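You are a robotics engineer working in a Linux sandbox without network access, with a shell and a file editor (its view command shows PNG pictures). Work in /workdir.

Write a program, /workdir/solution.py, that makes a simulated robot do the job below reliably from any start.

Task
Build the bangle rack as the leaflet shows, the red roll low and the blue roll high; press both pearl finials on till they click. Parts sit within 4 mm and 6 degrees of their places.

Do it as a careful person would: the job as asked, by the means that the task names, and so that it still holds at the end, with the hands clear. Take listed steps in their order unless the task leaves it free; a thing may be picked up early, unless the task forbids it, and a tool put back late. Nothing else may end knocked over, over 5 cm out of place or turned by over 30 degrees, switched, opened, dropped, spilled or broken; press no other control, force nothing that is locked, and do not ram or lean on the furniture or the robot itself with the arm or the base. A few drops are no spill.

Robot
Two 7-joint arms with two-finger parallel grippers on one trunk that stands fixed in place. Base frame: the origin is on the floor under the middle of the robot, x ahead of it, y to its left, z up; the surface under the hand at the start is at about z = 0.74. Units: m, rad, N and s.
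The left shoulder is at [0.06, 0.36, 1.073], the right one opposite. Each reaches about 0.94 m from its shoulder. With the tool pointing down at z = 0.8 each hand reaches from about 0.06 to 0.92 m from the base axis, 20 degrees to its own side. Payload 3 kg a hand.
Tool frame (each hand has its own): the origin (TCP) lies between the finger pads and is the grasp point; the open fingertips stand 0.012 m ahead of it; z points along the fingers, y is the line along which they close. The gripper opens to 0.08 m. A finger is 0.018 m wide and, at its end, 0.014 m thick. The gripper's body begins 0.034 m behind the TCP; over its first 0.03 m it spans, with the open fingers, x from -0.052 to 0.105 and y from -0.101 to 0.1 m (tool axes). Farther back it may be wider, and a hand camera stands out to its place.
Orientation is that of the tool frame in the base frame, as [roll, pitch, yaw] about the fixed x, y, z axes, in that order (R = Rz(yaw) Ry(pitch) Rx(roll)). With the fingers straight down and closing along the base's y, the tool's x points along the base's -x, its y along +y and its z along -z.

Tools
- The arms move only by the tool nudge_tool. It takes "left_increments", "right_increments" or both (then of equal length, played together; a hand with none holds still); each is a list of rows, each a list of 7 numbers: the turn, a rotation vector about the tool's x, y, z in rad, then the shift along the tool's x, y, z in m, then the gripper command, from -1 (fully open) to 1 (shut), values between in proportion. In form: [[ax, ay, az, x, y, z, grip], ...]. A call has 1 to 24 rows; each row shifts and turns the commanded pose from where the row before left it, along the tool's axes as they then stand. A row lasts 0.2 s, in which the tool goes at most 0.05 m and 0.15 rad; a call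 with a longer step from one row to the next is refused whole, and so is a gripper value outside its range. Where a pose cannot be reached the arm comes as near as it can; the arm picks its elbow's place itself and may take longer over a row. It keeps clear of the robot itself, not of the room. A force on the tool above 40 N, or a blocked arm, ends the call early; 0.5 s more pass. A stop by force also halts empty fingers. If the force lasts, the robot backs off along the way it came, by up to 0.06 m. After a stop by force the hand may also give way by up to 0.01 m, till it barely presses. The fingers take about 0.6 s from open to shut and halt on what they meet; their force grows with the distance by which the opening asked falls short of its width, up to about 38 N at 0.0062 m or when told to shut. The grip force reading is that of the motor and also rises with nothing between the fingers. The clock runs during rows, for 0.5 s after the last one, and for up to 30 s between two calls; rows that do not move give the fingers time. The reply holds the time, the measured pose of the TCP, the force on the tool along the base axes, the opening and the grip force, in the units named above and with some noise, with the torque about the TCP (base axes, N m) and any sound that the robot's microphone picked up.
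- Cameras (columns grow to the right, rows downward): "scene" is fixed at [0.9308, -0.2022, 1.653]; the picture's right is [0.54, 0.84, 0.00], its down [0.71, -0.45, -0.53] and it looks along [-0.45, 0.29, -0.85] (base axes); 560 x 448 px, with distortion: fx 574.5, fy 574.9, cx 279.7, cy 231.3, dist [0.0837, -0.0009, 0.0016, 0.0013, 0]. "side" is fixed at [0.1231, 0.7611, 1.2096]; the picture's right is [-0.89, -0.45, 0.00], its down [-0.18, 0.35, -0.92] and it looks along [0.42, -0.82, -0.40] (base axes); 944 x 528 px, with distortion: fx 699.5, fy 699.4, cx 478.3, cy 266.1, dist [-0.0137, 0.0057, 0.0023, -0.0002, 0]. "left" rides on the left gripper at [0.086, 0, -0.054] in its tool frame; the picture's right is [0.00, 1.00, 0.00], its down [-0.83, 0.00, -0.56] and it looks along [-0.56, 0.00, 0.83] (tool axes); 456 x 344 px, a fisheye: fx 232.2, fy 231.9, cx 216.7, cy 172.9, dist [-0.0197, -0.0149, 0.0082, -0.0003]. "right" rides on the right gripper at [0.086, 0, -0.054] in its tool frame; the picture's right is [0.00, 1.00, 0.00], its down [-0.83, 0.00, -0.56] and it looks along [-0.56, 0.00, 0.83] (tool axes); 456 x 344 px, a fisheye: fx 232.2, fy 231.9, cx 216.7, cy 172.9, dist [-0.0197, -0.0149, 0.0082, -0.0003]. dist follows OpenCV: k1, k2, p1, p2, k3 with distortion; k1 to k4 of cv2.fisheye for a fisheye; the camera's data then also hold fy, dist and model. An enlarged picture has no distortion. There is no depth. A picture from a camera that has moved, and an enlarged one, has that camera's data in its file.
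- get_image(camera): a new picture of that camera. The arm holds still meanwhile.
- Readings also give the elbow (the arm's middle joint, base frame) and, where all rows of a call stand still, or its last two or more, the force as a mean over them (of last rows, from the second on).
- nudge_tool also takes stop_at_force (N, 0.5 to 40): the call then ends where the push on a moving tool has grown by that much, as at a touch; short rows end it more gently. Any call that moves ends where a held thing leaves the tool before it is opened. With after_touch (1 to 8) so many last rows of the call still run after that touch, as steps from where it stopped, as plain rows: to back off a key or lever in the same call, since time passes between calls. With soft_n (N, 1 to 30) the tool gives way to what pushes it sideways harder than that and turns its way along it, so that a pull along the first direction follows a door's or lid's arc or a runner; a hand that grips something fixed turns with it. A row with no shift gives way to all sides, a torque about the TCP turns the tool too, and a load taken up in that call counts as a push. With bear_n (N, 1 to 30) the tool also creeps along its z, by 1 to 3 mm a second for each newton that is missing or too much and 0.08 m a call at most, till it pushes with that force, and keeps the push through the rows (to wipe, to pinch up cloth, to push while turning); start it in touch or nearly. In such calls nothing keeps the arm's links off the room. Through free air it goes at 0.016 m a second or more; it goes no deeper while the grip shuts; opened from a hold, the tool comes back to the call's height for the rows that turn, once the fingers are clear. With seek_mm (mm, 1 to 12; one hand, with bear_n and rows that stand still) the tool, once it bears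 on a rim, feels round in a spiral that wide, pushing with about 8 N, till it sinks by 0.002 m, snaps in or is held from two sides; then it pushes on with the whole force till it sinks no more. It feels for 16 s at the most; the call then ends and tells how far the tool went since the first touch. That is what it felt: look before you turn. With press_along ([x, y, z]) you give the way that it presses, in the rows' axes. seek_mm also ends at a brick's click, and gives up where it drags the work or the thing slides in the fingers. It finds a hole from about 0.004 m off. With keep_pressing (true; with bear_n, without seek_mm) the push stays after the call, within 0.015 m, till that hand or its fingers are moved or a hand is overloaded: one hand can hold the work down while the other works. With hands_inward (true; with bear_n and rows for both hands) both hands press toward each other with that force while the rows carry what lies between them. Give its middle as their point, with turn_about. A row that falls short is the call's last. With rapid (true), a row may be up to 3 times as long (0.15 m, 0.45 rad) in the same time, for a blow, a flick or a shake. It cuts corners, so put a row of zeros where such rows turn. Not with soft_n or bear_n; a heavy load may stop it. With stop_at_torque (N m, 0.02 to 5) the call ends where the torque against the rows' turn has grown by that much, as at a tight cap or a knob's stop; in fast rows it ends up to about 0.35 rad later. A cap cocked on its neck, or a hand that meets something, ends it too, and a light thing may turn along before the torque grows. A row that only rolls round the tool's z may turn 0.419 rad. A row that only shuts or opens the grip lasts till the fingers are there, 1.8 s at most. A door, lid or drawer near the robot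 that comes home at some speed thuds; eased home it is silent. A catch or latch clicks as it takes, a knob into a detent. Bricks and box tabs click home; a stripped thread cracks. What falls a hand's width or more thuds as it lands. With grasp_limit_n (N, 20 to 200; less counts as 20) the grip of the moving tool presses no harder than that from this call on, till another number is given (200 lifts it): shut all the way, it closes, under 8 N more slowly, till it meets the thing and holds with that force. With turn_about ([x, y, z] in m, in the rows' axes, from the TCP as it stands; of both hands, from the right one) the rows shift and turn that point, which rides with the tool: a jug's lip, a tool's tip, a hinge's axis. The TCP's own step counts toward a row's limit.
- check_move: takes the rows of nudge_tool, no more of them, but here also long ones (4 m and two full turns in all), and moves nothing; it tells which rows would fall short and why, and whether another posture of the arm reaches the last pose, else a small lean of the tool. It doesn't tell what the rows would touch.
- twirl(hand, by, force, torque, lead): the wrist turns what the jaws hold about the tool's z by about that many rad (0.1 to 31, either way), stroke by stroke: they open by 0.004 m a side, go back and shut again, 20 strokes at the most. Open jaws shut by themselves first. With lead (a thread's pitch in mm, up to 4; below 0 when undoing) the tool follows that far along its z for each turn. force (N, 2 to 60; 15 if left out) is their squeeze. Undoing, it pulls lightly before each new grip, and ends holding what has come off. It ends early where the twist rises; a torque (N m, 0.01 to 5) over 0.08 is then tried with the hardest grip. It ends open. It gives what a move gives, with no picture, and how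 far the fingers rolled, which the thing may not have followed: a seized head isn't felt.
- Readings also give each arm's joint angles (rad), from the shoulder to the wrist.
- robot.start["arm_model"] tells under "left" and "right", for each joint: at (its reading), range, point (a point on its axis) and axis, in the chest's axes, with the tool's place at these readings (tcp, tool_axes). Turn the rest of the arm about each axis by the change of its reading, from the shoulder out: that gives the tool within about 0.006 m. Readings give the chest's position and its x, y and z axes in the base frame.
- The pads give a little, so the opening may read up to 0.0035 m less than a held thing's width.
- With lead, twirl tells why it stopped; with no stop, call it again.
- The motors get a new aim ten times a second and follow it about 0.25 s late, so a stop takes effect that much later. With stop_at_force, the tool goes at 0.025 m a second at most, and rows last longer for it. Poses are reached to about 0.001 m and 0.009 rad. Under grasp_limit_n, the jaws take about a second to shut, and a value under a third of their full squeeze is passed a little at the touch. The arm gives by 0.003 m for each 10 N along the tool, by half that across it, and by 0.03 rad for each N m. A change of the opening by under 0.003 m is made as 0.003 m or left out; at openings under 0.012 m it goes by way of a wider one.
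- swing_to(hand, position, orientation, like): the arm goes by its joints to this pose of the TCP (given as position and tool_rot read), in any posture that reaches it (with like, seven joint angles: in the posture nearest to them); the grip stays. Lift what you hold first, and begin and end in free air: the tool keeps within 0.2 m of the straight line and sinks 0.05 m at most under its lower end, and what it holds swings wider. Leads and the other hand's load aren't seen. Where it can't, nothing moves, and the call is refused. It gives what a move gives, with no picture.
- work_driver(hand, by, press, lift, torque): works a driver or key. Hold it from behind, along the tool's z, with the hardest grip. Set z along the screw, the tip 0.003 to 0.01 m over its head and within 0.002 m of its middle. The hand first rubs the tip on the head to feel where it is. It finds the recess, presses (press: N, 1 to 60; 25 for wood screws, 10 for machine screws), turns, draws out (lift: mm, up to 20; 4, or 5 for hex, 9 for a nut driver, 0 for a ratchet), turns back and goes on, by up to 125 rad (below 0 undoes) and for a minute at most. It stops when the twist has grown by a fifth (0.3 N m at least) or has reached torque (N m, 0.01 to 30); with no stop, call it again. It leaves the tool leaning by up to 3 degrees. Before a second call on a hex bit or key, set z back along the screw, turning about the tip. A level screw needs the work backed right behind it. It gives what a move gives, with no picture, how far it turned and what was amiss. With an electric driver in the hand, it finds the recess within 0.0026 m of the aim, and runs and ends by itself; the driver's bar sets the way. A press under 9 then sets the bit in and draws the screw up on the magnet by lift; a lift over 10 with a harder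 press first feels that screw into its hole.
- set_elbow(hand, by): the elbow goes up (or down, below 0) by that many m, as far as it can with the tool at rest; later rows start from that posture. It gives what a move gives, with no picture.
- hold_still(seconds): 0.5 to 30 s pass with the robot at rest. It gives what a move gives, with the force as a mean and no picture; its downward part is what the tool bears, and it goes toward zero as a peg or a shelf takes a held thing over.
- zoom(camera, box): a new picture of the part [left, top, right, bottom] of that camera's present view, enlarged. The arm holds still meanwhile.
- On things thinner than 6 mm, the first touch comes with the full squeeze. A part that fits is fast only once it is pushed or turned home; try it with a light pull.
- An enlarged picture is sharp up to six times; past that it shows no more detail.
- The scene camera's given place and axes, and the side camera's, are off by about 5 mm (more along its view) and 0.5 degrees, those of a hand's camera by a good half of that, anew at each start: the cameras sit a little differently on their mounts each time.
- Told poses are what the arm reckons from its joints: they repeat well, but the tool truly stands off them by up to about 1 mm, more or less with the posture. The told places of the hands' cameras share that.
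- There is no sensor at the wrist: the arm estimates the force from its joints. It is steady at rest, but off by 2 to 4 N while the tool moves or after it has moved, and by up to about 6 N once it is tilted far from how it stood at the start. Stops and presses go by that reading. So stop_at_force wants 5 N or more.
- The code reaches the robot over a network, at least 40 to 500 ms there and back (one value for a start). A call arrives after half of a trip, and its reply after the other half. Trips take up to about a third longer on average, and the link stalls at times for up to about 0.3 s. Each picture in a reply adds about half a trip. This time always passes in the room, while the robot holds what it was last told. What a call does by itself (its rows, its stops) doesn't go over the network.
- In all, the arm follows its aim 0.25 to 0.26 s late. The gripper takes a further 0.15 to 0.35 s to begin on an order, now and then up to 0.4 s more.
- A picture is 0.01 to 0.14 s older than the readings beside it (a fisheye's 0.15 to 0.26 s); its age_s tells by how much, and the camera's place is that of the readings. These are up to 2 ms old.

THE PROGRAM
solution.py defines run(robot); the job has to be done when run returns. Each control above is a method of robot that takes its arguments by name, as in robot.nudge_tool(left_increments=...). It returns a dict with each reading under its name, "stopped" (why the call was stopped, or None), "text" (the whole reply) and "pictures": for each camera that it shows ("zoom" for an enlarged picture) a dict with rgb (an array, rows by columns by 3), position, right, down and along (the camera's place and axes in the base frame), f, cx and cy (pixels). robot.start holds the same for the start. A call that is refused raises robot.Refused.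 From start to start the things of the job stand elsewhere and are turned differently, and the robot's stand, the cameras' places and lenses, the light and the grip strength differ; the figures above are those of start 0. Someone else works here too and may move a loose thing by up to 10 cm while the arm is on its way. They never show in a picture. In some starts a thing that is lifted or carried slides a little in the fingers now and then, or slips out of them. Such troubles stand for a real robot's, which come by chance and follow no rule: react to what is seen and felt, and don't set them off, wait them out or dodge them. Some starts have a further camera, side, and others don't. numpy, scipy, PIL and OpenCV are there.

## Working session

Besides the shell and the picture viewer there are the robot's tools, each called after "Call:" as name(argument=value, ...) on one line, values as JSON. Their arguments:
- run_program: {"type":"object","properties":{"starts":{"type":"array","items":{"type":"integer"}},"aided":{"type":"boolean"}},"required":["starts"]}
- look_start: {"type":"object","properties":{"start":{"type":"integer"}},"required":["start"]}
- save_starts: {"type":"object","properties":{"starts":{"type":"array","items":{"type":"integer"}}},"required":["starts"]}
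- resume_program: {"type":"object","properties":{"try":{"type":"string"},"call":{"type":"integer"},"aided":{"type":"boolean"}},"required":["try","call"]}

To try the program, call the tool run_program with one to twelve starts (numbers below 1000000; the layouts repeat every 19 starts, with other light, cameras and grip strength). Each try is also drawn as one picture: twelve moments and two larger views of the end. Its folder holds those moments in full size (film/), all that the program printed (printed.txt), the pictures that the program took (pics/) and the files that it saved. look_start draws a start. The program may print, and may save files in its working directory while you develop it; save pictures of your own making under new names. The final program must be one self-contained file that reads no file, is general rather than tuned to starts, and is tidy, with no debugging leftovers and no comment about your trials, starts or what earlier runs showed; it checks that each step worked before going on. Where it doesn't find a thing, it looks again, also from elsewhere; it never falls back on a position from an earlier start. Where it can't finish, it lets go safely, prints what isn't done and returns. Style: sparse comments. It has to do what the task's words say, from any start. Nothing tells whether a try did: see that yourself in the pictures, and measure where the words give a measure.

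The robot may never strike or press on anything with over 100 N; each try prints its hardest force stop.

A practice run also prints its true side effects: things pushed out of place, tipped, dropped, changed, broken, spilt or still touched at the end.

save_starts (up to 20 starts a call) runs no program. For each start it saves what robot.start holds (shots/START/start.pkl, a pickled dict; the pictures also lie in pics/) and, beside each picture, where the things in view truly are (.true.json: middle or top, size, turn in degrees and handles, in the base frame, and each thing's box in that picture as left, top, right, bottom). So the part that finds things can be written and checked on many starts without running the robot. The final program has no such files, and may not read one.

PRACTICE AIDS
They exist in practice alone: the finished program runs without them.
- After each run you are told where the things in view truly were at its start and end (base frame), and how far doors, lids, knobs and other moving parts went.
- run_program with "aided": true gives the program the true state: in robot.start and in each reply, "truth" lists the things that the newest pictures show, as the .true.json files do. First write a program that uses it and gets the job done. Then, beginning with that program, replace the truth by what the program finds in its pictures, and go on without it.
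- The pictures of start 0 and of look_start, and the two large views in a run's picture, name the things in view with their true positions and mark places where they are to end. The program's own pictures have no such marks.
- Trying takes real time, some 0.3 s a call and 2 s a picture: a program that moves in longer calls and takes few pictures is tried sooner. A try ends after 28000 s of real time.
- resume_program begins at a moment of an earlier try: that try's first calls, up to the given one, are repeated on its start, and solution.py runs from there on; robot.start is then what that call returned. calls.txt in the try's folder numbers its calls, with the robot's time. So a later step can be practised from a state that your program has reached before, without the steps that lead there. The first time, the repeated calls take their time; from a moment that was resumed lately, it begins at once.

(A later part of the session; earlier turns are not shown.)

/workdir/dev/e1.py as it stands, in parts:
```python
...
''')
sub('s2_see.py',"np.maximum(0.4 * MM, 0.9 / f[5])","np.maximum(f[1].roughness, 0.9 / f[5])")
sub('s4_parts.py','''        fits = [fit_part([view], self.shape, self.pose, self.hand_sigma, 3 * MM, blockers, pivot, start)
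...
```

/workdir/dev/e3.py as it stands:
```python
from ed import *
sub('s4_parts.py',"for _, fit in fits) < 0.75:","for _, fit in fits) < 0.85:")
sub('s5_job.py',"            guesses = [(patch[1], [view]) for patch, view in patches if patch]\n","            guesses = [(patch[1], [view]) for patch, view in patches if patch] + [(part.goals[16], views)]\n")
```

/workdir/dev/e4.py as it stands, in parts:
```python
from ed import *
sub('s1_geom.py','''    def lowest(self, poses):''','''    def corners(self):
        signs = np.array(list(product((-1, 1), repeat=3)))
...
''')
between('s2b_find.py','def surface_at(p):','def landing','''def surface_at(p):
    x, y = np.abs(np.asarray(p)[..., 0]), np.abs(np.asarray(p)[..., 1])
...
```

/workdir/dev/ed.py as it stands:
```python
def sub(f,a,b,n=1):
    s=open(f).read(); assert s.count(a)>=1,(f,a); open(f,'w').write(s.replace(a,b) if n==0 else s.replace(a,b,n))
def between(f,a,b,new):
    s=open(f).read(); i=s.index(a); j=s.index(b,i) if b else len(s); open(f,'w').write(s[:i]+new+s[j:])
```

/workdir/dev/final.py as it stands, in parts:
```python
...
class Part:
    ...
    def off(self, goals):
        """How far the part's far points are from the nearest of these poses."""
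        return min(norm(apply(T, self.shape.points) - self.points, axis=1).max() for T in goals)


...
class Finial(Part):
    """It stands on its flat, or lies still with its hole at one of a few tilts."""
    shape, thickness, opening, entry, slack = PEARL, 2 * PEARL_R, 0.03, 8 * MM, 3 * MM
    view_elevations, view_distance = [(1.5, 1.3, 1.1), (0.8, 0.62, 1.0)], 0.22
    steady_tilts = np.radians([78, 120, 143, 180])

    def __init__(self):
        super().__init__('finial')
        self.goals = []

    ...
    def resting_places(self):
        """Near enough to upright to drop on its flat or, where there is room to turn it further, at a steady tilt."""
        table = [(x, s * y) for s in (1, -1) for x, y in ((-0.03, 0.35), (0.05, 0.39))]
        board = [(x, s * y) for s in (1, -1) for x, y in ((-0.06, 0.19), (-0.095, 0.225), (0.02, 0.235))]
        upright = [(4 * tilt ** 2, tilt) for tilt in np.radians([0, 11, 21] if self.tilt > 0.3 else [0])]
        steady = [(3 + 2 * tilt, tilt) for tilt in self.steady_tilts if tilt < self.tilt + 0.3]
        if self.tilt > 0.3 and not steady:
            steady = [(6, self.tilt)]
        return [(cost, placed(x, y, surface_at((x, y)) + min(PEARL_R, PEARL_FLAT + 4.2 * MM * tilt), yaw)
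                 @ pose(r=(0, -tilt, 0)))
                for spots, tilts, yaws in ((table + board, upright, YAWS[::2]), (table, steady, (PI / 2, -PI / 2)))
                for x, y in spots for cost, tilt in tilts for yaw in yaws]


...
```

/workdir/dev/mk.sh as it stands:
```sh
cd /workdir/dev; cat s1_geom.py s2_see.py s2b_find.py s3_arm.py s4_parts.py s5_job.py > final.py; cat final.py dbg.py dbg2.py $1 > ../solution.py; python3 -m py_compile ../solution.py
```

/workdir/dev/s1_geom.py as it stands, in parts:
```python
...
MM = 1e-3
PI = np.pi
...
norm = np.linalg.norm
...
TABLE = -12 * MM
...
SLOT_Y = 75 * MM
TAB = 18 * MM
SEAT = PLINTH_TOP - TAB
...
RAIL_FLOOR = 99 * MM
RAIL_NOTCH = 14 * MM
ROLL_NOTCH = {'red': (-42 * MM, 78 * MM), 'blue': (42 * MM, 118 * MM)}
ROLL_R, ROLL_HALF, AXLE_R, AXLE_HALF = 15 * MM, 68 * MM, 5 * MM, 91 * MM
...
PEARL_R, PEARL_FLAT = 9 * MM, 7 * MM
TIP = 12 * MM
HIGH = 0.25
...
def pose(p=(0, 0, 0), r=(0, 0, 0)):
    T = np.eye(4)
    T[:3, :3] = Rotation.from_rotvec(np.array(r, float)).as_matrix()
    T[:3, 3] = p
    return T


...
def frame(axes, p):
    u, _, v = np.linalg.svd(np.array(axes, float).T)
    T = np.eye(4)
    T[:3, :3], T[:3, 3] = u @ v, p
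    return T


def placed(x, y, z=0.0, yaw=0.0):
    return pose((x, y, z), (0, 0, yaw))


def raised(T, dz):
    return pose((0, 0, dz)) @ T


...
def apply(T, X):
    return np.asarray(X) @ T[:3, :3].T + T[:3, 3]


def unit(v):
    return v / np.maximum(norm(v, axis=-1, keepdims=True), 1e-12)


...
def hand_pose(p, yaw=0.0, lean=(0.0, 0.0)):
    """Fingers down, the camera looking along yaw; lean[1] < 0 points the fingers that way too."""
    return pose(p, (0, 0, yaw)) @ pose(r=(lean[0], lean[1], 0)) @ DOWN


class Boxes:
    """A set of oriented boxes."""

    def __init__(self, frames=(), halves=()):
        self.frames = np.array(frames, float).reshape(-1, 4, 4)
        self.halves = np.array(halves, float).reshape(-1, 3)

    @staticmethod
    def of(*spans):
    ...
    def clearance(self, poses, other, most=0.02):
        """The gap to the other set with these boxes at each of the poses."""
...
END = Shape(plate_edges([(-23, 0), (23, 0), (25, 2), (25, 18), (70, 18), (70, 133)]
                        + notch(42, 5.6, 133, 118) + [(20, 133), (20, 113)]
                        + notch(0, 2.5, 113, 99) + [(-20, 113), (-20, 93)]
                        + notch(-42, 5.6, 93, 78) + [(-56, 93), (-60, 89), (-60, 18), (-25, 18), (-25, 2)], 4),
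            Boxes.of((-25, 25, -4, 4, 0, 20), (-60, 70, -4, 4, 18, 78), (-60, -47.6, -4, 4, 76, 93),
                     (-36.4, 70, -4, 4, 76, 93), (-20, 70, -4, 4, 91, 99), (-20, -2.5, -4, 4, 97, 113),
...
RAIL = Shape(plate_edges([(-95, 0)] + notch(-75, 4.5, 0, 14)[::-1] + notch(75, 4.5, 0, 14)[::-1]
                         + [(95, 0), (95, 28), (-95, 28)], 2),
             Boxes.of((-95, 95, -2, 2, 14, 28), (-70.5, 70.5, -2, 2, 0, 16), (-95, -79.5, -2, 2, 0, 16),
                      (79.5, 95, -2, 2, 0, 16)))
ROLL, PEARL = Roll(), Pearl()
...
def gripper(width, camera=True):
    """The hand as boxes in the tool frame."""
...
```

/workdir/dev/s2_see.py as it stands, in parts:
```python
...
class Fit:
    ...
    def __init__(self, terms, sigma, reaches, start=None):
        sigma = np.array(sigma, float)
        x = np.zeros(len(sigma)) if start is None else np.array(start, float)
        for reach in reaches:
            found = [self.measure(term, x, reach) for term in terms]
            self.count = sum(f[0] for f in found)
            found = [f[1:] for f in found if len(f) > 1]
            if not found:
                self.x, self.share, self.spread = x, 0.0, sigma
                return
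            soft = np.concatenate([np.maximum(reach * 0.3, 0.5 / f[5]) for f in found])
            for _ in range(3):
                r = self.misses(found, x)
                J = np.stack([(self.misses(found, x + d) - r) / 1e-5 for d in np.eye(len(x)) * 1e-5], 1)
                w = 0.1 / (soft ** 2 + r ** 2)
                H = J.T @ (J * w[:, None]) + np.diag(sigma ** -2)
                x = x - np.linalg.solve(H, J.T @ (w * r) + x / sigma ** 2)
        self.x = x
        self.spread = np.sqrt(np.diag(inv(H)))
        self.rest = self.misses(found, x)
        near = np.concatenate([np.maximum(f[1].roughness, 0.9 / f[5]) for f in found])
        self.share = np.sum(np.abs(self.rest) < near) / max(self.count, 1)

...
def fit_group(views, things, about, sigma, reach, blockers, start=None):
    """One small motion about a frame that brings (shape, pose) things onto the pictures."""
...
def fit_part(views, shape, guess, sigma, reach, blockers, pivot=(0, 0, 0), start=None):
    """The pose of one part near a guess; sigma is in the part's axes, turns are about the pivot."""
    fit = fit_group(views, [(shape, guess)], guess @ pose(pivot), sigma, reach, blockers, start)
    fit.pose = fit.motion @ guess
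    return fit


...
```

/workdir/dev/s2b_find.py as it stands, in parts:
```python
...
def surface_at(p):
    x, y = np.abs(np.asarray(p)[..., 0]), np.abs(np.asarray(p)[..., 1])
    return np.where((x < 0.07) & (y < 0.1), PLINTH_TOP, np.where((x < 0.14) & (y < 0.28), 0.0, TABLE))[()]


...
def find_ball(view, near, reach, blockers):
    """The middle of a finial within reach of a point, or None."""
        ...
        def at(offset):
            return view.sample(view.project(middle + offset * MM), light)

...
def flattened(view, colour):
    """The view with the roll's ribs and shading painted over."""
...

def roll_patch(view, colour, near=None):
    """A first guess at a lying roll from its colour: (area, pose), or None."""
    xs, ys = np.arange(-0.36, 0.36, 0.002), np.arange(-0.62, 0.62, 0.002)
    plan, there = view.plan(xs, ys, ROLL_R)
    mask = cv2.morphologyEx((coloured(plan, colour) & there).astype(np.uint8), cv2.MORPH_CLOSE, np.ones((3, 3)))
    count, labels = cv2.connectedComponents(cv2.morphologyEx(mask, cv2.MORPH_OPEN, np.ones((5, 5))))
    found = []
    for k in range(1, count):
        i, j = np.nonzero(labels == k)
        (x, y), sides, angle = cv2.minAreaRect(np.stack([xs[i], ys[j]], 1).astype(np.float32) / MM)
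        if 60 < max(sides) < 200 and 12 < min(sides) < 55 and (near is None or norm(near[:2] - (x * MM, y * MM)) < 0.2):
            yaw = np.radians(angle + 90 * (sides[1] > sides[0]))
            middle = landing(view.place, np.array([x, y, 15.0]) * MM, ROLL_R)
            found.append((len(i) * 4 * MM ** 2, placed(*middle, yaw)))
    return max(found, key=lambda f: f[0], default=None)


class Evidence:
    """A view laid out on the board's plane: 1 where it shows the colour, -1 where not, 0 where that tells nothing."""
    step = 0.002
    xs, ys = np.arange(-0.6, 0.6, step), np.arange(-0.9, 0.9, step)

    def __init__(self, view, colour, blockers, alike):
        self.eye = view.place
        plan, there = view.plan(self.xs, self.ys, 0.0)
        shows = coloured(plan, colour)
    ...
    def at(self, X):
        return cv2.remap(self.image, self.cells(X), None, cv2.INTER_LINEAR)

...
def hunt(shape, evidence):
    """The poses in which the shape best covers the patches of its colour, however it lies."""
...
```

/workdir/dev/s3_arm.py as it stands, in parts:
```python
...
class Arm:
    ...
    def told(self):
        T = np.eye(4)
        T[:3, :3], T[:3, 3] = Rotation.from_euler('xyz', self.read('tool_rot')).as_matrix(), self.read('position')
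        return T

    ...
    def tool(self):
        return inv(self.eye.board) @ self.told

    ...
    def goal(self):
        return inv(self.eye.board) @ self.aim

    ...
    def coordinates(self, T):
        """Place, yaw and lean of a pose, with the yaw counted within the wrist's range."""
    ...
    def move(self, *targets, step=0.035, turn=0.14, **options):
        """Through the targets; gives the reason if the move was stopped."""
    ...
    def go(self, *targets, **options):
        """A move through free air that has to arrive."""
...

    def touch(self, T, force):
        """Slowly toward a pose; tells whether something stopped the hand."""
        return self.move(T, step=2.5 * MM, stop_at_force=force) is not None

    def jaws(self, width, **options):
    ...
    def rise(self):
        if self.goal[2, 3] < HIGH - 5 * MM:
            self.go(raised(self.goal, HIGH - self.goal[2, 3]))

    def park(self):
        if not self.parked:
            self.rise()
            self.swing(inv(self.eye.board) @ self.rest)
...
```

```bash
cd /workdir/dev; cp s*.py bak/; cat > s4_parts.py <<'EOF'


# ---------------------------------------------------------------- the parts

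YAWS = np.arange(24) * PI / 12
HOLDERS = [placed(0.04, 0.15 * s, 0, yaw) for s in (1, -1) for yaw in (0, PI)]
TABLE_SPOTS = [(x, s * y) for s in (1, -1) for x, y in ((-0.03, 0.38), (0.08, 0.38))]


def tilt_of(hand):
    return np.arccos(np.clip(-np.asarray(hand)[..., 2, 2], -1, 1))


class Part:
    """goals: its poses in the rack; entry: how far it sinks in there; slack: how far off it may sit;
    play: how much wider than it the jaws open to let go."""
    view_elevations, view_distance, most_tilt = [(0.9, 1.1)], 0.27, 0.8
    twins = [np.eye(4)]
    loose_sigma = [0.01, 0.01, 0.01, 0.15, 0.1, 0.1]

    def __init__(self, name):
        self.name = name
        self.pose, self.last = None, np.zeros(3)
        self.done = False
        self.failed_grasps = []
        self.missed_at = np.full(3, np.inf)

    @property
    def boxes(self):
        return Boxes() if self.pose is None else self.shape.boxes.at(self.pose)

    @property
    def points(self):
        return apply(self.pose, self.shape.points)

    @property
    def middle(self):
        return self.points.mean(0)

    def lose(self):
        if self.pose is not None:
            self.last = self.middle
        self.pose, self.done = None, False

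    def width_in(self, hands):
        return np.full(np.shape(hands)[:-2], self.thickness)

    def prepared(self, view):
        return view

    def view_cost(self, ray):
        return abs(ray @ self.pose[:3, 0]) ** 2

    def fit(self, views, guess, sigma, reach, blockers):
        return fit_part(views, self.shape, guess, sigma, reach, blockers, self.shape.points.mean(0))

    def follow(self, view, blockers, reach):
        """Corrects the pose from a picture; tells whether the part is about where it was thought to be."""
        fit = self.fit([self.prepared(view)], self.pose, self.sigma, reach, blockers)
        self.share = fit.share
        if fit.share < 0.55 or fit.count < 20:
            return False
        self.pose = fit.pose
        return True

    def make_out(self, views, guesses, blockers, clutter, alike, least):
        """Fits the guesses and, if they fit poorly, whatever shows the part's colour."""
        def merit(fit):
            return fit.count * (fit.share - 0.3) * np.exp(-2 * norm(fit.pose[:3, 3] - self.last))

        prepared = [self.prepared(view) for view in views]
        fits = [self.fit(prepared, T, self.sigma, 6 * MM, blockers) for T in guesses]
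        fits = [fit for fit in fits if fit.count > 20]
        if max([fit.share for fit in fits], default=0) < 0.8:
            found = hunt(self.shape, [Evidence(view, self.colour, clutter, alike) for view in views])
            fits += [self.fit(prepared, T @ twin, self.loose_sigma, 4 * MM, blockers) for T in found for twin in self.twins]
        fits = [fit for fit in fits if fit.count > 20 and fit.share > least]
        if fits:
            self.pose, self.share = max(fits, key=merit).pose, max(fits, key=merit).share
        return bool(fits)

    def in_hand(self, view, tool, blockers):
        """Corrects the pose of the held part, which may have slid or swung in the fingers."""
        view, pinch = self.prepared(view), tool @ pose((0, 0, 0.6 * TIP))

        def fits_from(swings, sigma):
            for slid, swing in product(self.slides, swings):
                guess = raised(self.pose, -slid)
                fit = fit_group([view], [(self.shape, guess)], pinch, sigma, 3 * MM, blockers, (0, 0, 0, *swing, 0))
                fit.pose = fit.motion @ guess
                yield fit.share - 2 * norm(fit.pose[:3, 3] - self.pose[:3, 3]) - 0.2 * norm(fit.x[3:]), fit

        fits = list(fits_from([(0, 0)], self.hand_sigma))
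        if max(fit.share for _, fit in fits) < 0.85:
            fits += fits_from(self.swings, self.swing_sigma)
        fit = max(fits, key=lambda f: f[0])[1]
        self.share = fit.share
        if fit.share > 0.5:
            self.pose = fit.pose
        return fit.share > 0.5

    def off(self, goals):
        """How far the part's far points are from the nearest of these poses."""
        return min(norm(apply(T, self.shape.points) - self.points, axis=1).max() for T in goals)


class Plate(Part):
    """It is taken by its faces or, where it has fallen flat, across its edges."""
    most_tilt = 1.6
    swings = list(product((0, 0.14, -0.14, 0.28, -0.28), (0, 0.12, -0.12)))
    swing_sigma = [0.006, 0.0015, 0.012, 0.12, 0.15, 0.04]

    def width_in(self, hands):
        return np.where(np.abs(hands[..., :3, 1] @ self.pose[:3, 1]) > 0.7, self.thickness, self.breadth)

    def view_cost(self, ray):
        return 1 - (ray @ self.pose[:3, 1]) ** 2

    def edge_holds(self, middle, closing, leans):
        """(cost, hand) in the part's frame, from either face and to several depths."""
        holds = []
        for face, way, lean, (cost, depth) in product((1, -1), (1, -1), leans, ((1.0, -0.7), (0.5, 2), (0, 6))):
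            up, across = np.array([0, face, 0]), way * np.array(closing)
            height = TIP * np.cos(lean) + 9 * MM * abs(np.sin(lean)) - self.thickness / 2 - depth * MM
            holds.append((cost + 2, frame([np.cross(across, up), across, up], middle) @ hand_pose((0, 0, height), 0, (0, lean))))
        return holds

    def grasps(self):
        costs, hands = [np.array(column) for column in zip(*self.holds())]
        openings = self.width_in(self.pose @ hands) + self.play
        return [(cost, self.pose @ hand, opening) for cost, hand, opening in zip(costs, hands, openings)
                if tilt_of(self.pose @ hand) < 0.85 and gripper(opening).clearance(hand, self.shape.boxes) > 0.5 * MM]

    def flat_rests(self, yaws):
        middle = pose(-self.shape.points.mean(0))
        return [(5, placed(x, y, TABLE + self.thickness / 2, yaw * np.sign(y)) @ pose(r=(0, face * PI / 2, 0))
                 @ placed(0, 0, 0, PI / 2) @ middle)
                for x, y in TABLE_SPOTS for yaw in yaws for face in (1, -1)]


class End(Plate):
    shape, colour, thickness, breadth, play = END, 'wood', 8 * MM, 50 * MM, 22 * MM
    entry, slack, sunk = TAB, 6 * MM, 8 * MM
    sigma = [0.005, 0.003, 0.002, 0.03, 0.02, 0.02]
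    hand_sigma = [0.004, 0.001, 0.012, 0.005, 0.04, 0.005]
    slides = np.arange(0, 36, 7) * MM

    def __init__(self, name, side):
        super().__init__(name)
        self.side = side
        self.goals = [placed(0, SLOT_Y * side, SEAT)]
        self.homes = [T for T in HOLDERS if T[1, 3] * side > 0]
        self.last = self.homes[0][:3, 3]

    def holds(self):
        holds = [(cost, hand_pose((x, 0, z), 0, (0, lean)))
                 for cost, x, z, lean in ((0, 0.027, 0.1035, -0.2), (0.8, 0.024, 0.111, 0), (1.3, 0.012, 0.111, 0))]
        if self.pose[2, 2] < 0.97:
            spots = np.array([(27, 103), (52, 112), (-10, 85), (-42, 62), (-42, 35), (52, 75), (52, 35), (0, 15)]) * MM
            holds += [(2, hand_pose((x, 0, z), yaw, (0, lean))) for x, z in spots for yaw in (0, PI) for lean in YAWS]
            for middle in ((0.045, 0, 0.1255), (0, 0, 0.0075)):
                holds += self.edge_holds(middle, (1, 0, 0), (-0.3, 0, 0.25, 0.5, 0.7))
        return holds

    def resting_places(self):
        return [(0, T) for T in HOLDERS] + self.flat_rests(YAWS[::2])


class Rail(Plate):
    shape, colour, thickness, breadth, play = RAIL, 'pink', 4 * MM, 28 * MM, 16 * MM
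    entry, slack, sunk = 2 * RAIL_NOTCH, 4 * MM, 8 * MM
    sigma = [0.005, 0.003, 0.002, 0.04, 0.01, 0.02]
    hand_sigma = [0.001, 0.001, 0.01, 0.005, 0.04, 0.005]
    slides = np.arange(0, 22, 7) * MM
    twins = [np.eye(4), pose((0, 0, 0.028), (PI, 0, 0))]
    goals = [placed(0, 0, SEAT + RAIL_FLOOR - RAIL_NOTCH, yaw) for yaw in (-PI / 2, PI / 2)]
    homes = [placed(-0.11, 0, 0, yaw) for yaw in (-PI / 2, PI / 2)]

    def holds(self):
        holds = [(30 * z + 20 * abs(x - 0.012), hand_pose((0, 0, z), yaw) @ pose((x, 0, 0)))
                 for z in (0.016, 0.019, 0.022) for x in (0.012, 0, -0.012, 0.04, -0.04) for yaw in (0, PI)]
        if self.pose[2, 2] < 0.97:
            holds += [(2, pose((0, 0, 0.028), (PI, 0, 0)) @ hand) for _, hand in holds]
            for x in (0, 0.025, -0.025, 0.05, -0.05):
                holds += [(cost + 20 * abs(x), hand) for cost, hand in self.edge_holds((x, 0, 0.014), (0, 0, 1), (-0.25, 0, 0.4))]
        return holds

    def resting_places(self):
        """In its holder or, to get at its faces, leaning in the notches of the blue roll."""
        x, floor = ROLL_NOTCH['blue']
        leaning = [(2, pose((x - 2.3 * MM * way, y, SEAT + floor + MM), (0, 0.35 * way, 0)) @ placed(0, 0, 0, yaw))
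                   for way in (1, -1) for y in (0.012, -0.012) for yaw in (-PI / 2, PI / 2)]
        return [(0, T) for T in self.homes] + leaning + self.flat_rests(YAWS[::2])


class BangleRoll(Part):
    shape, thickness, play = ROLL, 2 * ROLL_R, 10 * MM
    entry, slack, sunk = 22 * MM, 4.5 * MM, 6 * MM
    sigma = [0.01, 0.01, 0.004, 1e-6, 0.08, 0.1]
    loose_sigma = [0.01, 0.01, 0.01, 1e-6, 0.1, 0.1]
    hand_sigma = [0.005, 0.001, 0.004, 1e-6, 0.06, 0.01]
    swing_sigma = [0.008, 0.001, 0.006, 1e-6, 0.2, 0.02]
    slides = [0, 7 * MM]
    swings = [(0, pitch) for pitch in (0.1, -0.1, 0.22, -0.22, 0.35, -0.35)]
    spins = [pose(r=(0, 0, yaw)) @ pose(r=(spin, 0, 0)) for yaw in (0, PI) for spin in np.radians(np.arange(-80, 81, 5))]
    homes = []

    def __init__(self, colour):
        super().__init__(colour + ' roll')
        self.colour = colour
        x, floor = ROLL_NOTCH[colour]
        self.goals = [placed(x, 0, SEAT + floor + AXLE_R, PI / 2) @ spin for spin in self.spins]

    def prepared(self, view):
        return flattened(view, self.colour)

    def off(self, goals):
        tips = np.array([[AXLE_HALF, 0, 0], [-AXLE_HALF, 0, 0]])
        return min(norm(apply(T, tips[::way]) - apply(self.pose, tips), axis=1).max() for T in goals for way in (1, -1))

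    def grasps(self):
        along = self.pose[:3, 0]
        across = unit(np.cross([0, 0, 1], along))
        self.pose = frame([along, across, np.cross(along, across)], self.pose[:3, 3])
        return [(25 * abs(x) + abs(lean) + 80 * back + 30 * (0.05 - opening),
                 self.pose @ hand_pose((x, 0, 0), yaw, (lean, 0)) @ pose((0, 0, MM - back)), opening)
                for x in np.arange(-0.048, 0.049, 0.012) for yaw in (0, PI) for lean in np.arange(-0.6, 0.61, 0.2)
                for back in (0, 0.004, 0.008) for opening in (0.05, 0.038)]

    def resting_places(self):
        places = ((0.02, 0.235, 0.017), (-0.02, 0.195, ROLL_R), (0, 0.33, TABLE + ROLL_R), (0, 0.41, TABLE + ROLL_R))
        return [(0, placed(x, s * y, z) @ spin) for s in (1, -1) for x, y, z in places for spin in self.spins[::2]]


class Finial(Part):
    """It stands on its flat, or lies still with its hole at one of a few tilts."""
    shape, thickness, play = PEARL, 2 * PEARL_R, 12 * MM
    entry, slack, sunk = 8 * MM, 5 * MM, 4 * MM
    view_elevations, view_distance = [(1.5, 1.3, 1.1), (0.8, 0.62, 1.0)], 0.22
    steady_tilts = np.radians([78, 120, 143, 180])

    def __init__(self):
        super().__init__('finial')
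        self.goals = []
        self.hunch = np.zeros(3)

    @property
    def tilt(self):
        return np.arccos(np.clip(self.pose[2, 2], -1, 1))

    def lay(self, middle, hole=(0, 0, -1)):
        tilt = np.arccos(-hole[2])
        steady = self.steady_tilts[np.abs(self.steady_tilts - tilt).argmin()]
        tilt = steady if abs(steady - tilt) < 0.25 else tilt
        self.pose = placed(*middle, np.arctan2(hole[1], hole[0])) @ pose(r=(0, -tilt, 0))

    def view_cost(self, ray):
        return 2.5 * ray @ self.hunch

    def follow(self, view, blockers, reach):
        middle = find_ball(view, self.middle, reach + 4 * MM, blockers)
        if middle is None:
            return False
        eye = view.place
        shift = eye + (middle - eye) * (self.middle[2] - eye[2]) / (middle[2] - eye[2]) - self.middle
        self.pose = pose(shift) @ self.pose
        return norm(shift) < 3 * MM

    def in_hand(self, view, tool, blockers):
        about, sigma = frame(tool[:3, :3].T, self.middle), [0.003, 0.0004, 0.004, 1e-6, 1e-6, 1e-6]
        fits = [fit_group([view], [(PEARL, self.pose)], about, sigma, 1.5 * MM, blockers, (0, 0, z * MM, 0, 0, 0))
                for z in (0, 2.5, -2.5, 5, -5, 7.5)]
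        fit = max(fits, key=lambda f: f.share - 20 * norm(f.x[:3]))
        self.share = fit.share
        if fit.share > 0.5:
            self.pose = fit.motion @ self.pose
        return fit.share > 0.5

    def off(self, goals):
        return min([norm(T[:3, 3] - self.middle) for T in goals], default=np.inf)

    def grasps(self):
        if self.tilt > 0.3:
            way = np.arctan2(-self.pose[1, 2], -self.pose[0, 2]) if self.tilt < 3.1 else YAWS
            return (self.grasps_at(np.append(way, way + PI), np.radians([0, -12, 12, -23, 23, 33, 42]), 0.5)
                    + [(cost + 1, T, w) for cost, T, w in self.grasps_at(YAWS, (0, 0.25, -0.25), 2)])
        return self.grasps_at(YAWS, (0, 0.17, -0.17, 0.35, -0.35), 2)

    def grasps_at(self, yaws, leans, lean_cost):
        height, out = min(self.middle[2] - surface_at(self.middle), PEARL_R), []
        for lean in leans:
            depth = min(TIP - (height - 1.3 * MM - 8 * MM * abs(np.sin(lean))) / np.cos(lean), 9 * MM)
            out += [(lean_cost * abs(lean) + 150 * abs(x) + 40 * (0.034 - opening),
                     hand_pose(self.middle, yaw, (0, lean)) @ pose((x, 0, -d)), opening)
                    for d in {depth, 8.5 * MM if self.tilt > 0.3 else depth}
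                    for yaw in yaws for x in (0, 0.003, -0.003) for opening in (0.034, 0.025)]
        return out

    def resting_places(self):
        """Near enough to upright to drop on its flat or, where there is room to turn it further, at a steady tilt."""
        table = [(x, s * y) for s in (1, -1) for x, y in ((-0.03, 0.35), (0.05, 0.39))]
        board = [(x, s * y) for s in (1, -1) for x, y in ((-0.06, 0.19), (-0.095, 0.225), (0.02, 0.235))]
        upright = [(4 * tilt ** 2, tilt) for tilt in np.radians([0, 11, 21] if self.tilt > 0.3 else [0])]
        steady = [(3 + 2 * tilt, tilt) for tilt in self.steady_tilts if tilt < self.tilt + 0.3]
        if self.tilt > 0.3 and not steady:
            steady = [(6, self.tilt)]
        return [(cost, placed(x, y, surface_at((x, y)) + min(PEARL_R, PEARL_FLAT + 4.2 * MM * tilt), yaw)
                 @ pose(r=(0, -tilt, 0)))
                for spots, tilts, yaws in ((table + board, upright, YAWS[::2]), (table, steady, (PI / 2, -PI / 2)))
                for x, y in spots for cost, tilt in tilts for yaw in yaws]
EOF
python3 - <<'EOF'
from ed import *
f='s4_parts.py'
sub(f,"""    def flat_rests(self, yaws):
        middle = pose(-self.shape.points.mean(0))
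        return [(5, placed(x, y, TABLE + self.thickness / 2, yaw * np.sign(y)) @ pose(r=(0, face * PI / 2, 0))
                 @ placed(0, 0, 0, PI / 2) @ middle)
                for x, y in TABLE_SPOTS for yaw in yaws for face in (1, -1)]
""","""    def flat_rests(self, yaws):
        \"\"\"Flat on the table, with its top toward one of the yaws.\"\"\"
        return [(5, placed(x, y, TABLE + self.thickness / 2, yaw * np.sign(y)) @ pose(r=(0, PI / 2, 0))
                 @ placed(0, 0, 0, face * PI / 2) @ pose(-self.shape.points.mean(0)))
                for x, y in TABLE_SPOTS for yaw in yaws for face in (1, -1)]
""")
f='s2b_find.py'
between(f,'def roll_patch','class Evidence','')
f='s2_see.py'
sub(f,"""        near = np.concatenate([np.maximum(f[1].roughness, 0.9 / f[5]) for f in found])
""","""        spare = 0.4 * MM * (len({id(f[0]) for f in found}) > 1)
        near = np.concatenate([np.maximum(f[1].roughness + spare, 0.9 / f[5]) for f in found])
""")
f='s3_arm.py'
sub(f,'''    def touch(self, T, force):
        """Slowly toward a pose; tells whether something stopped the hand."""
        return self.move(T, step=2.5 * MM, stop_at_force=force) is not None
''','''    def push(self, T, force):
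        """Slowly toward a pose; tells whether a force stopped the hand."""
        return self.move(T, step=2.5 * MM, stop_at_force=force) is not None

    def touch(self, T, force):
        """As push, but since the force reading drifts, a stop counts only once a further push gains nothing."""
        for _ in range(4):
            before = self.told[:3, 3]
            if not self.push(T, force):
                return False
            if norm(self.told[:3, 3] - before) < 1.5 * MM:
                break
        return True
''')
sub(f,'''            self.go(raised(self.goal, HIGH - self.goal[2, 3]))
''','''            self.go(raised(self.goal, HIGH - self.goal[2, 3]))
        if tilt_of(self.goal) > 0.9:
            c = self.coordinates(self.goal)
            self.go(hand_pose(c[:3], c[3], c[4:] / 2))
''')
sub('s4_parts.py','''def tilt_of(hand):
    return np.arccos(np.clip(-np.asarray(hand)[..., 2, 2], -1, 1))


''','')
sub('s1_geom.py','''class Boxes:''','''def tilt_of(hand):
    return np.arccos(np.clip(-np.asarray(hand)[..., 2, 2], -1, 1))


class Boxes:''')
EOF
```

```text
(no output)
```

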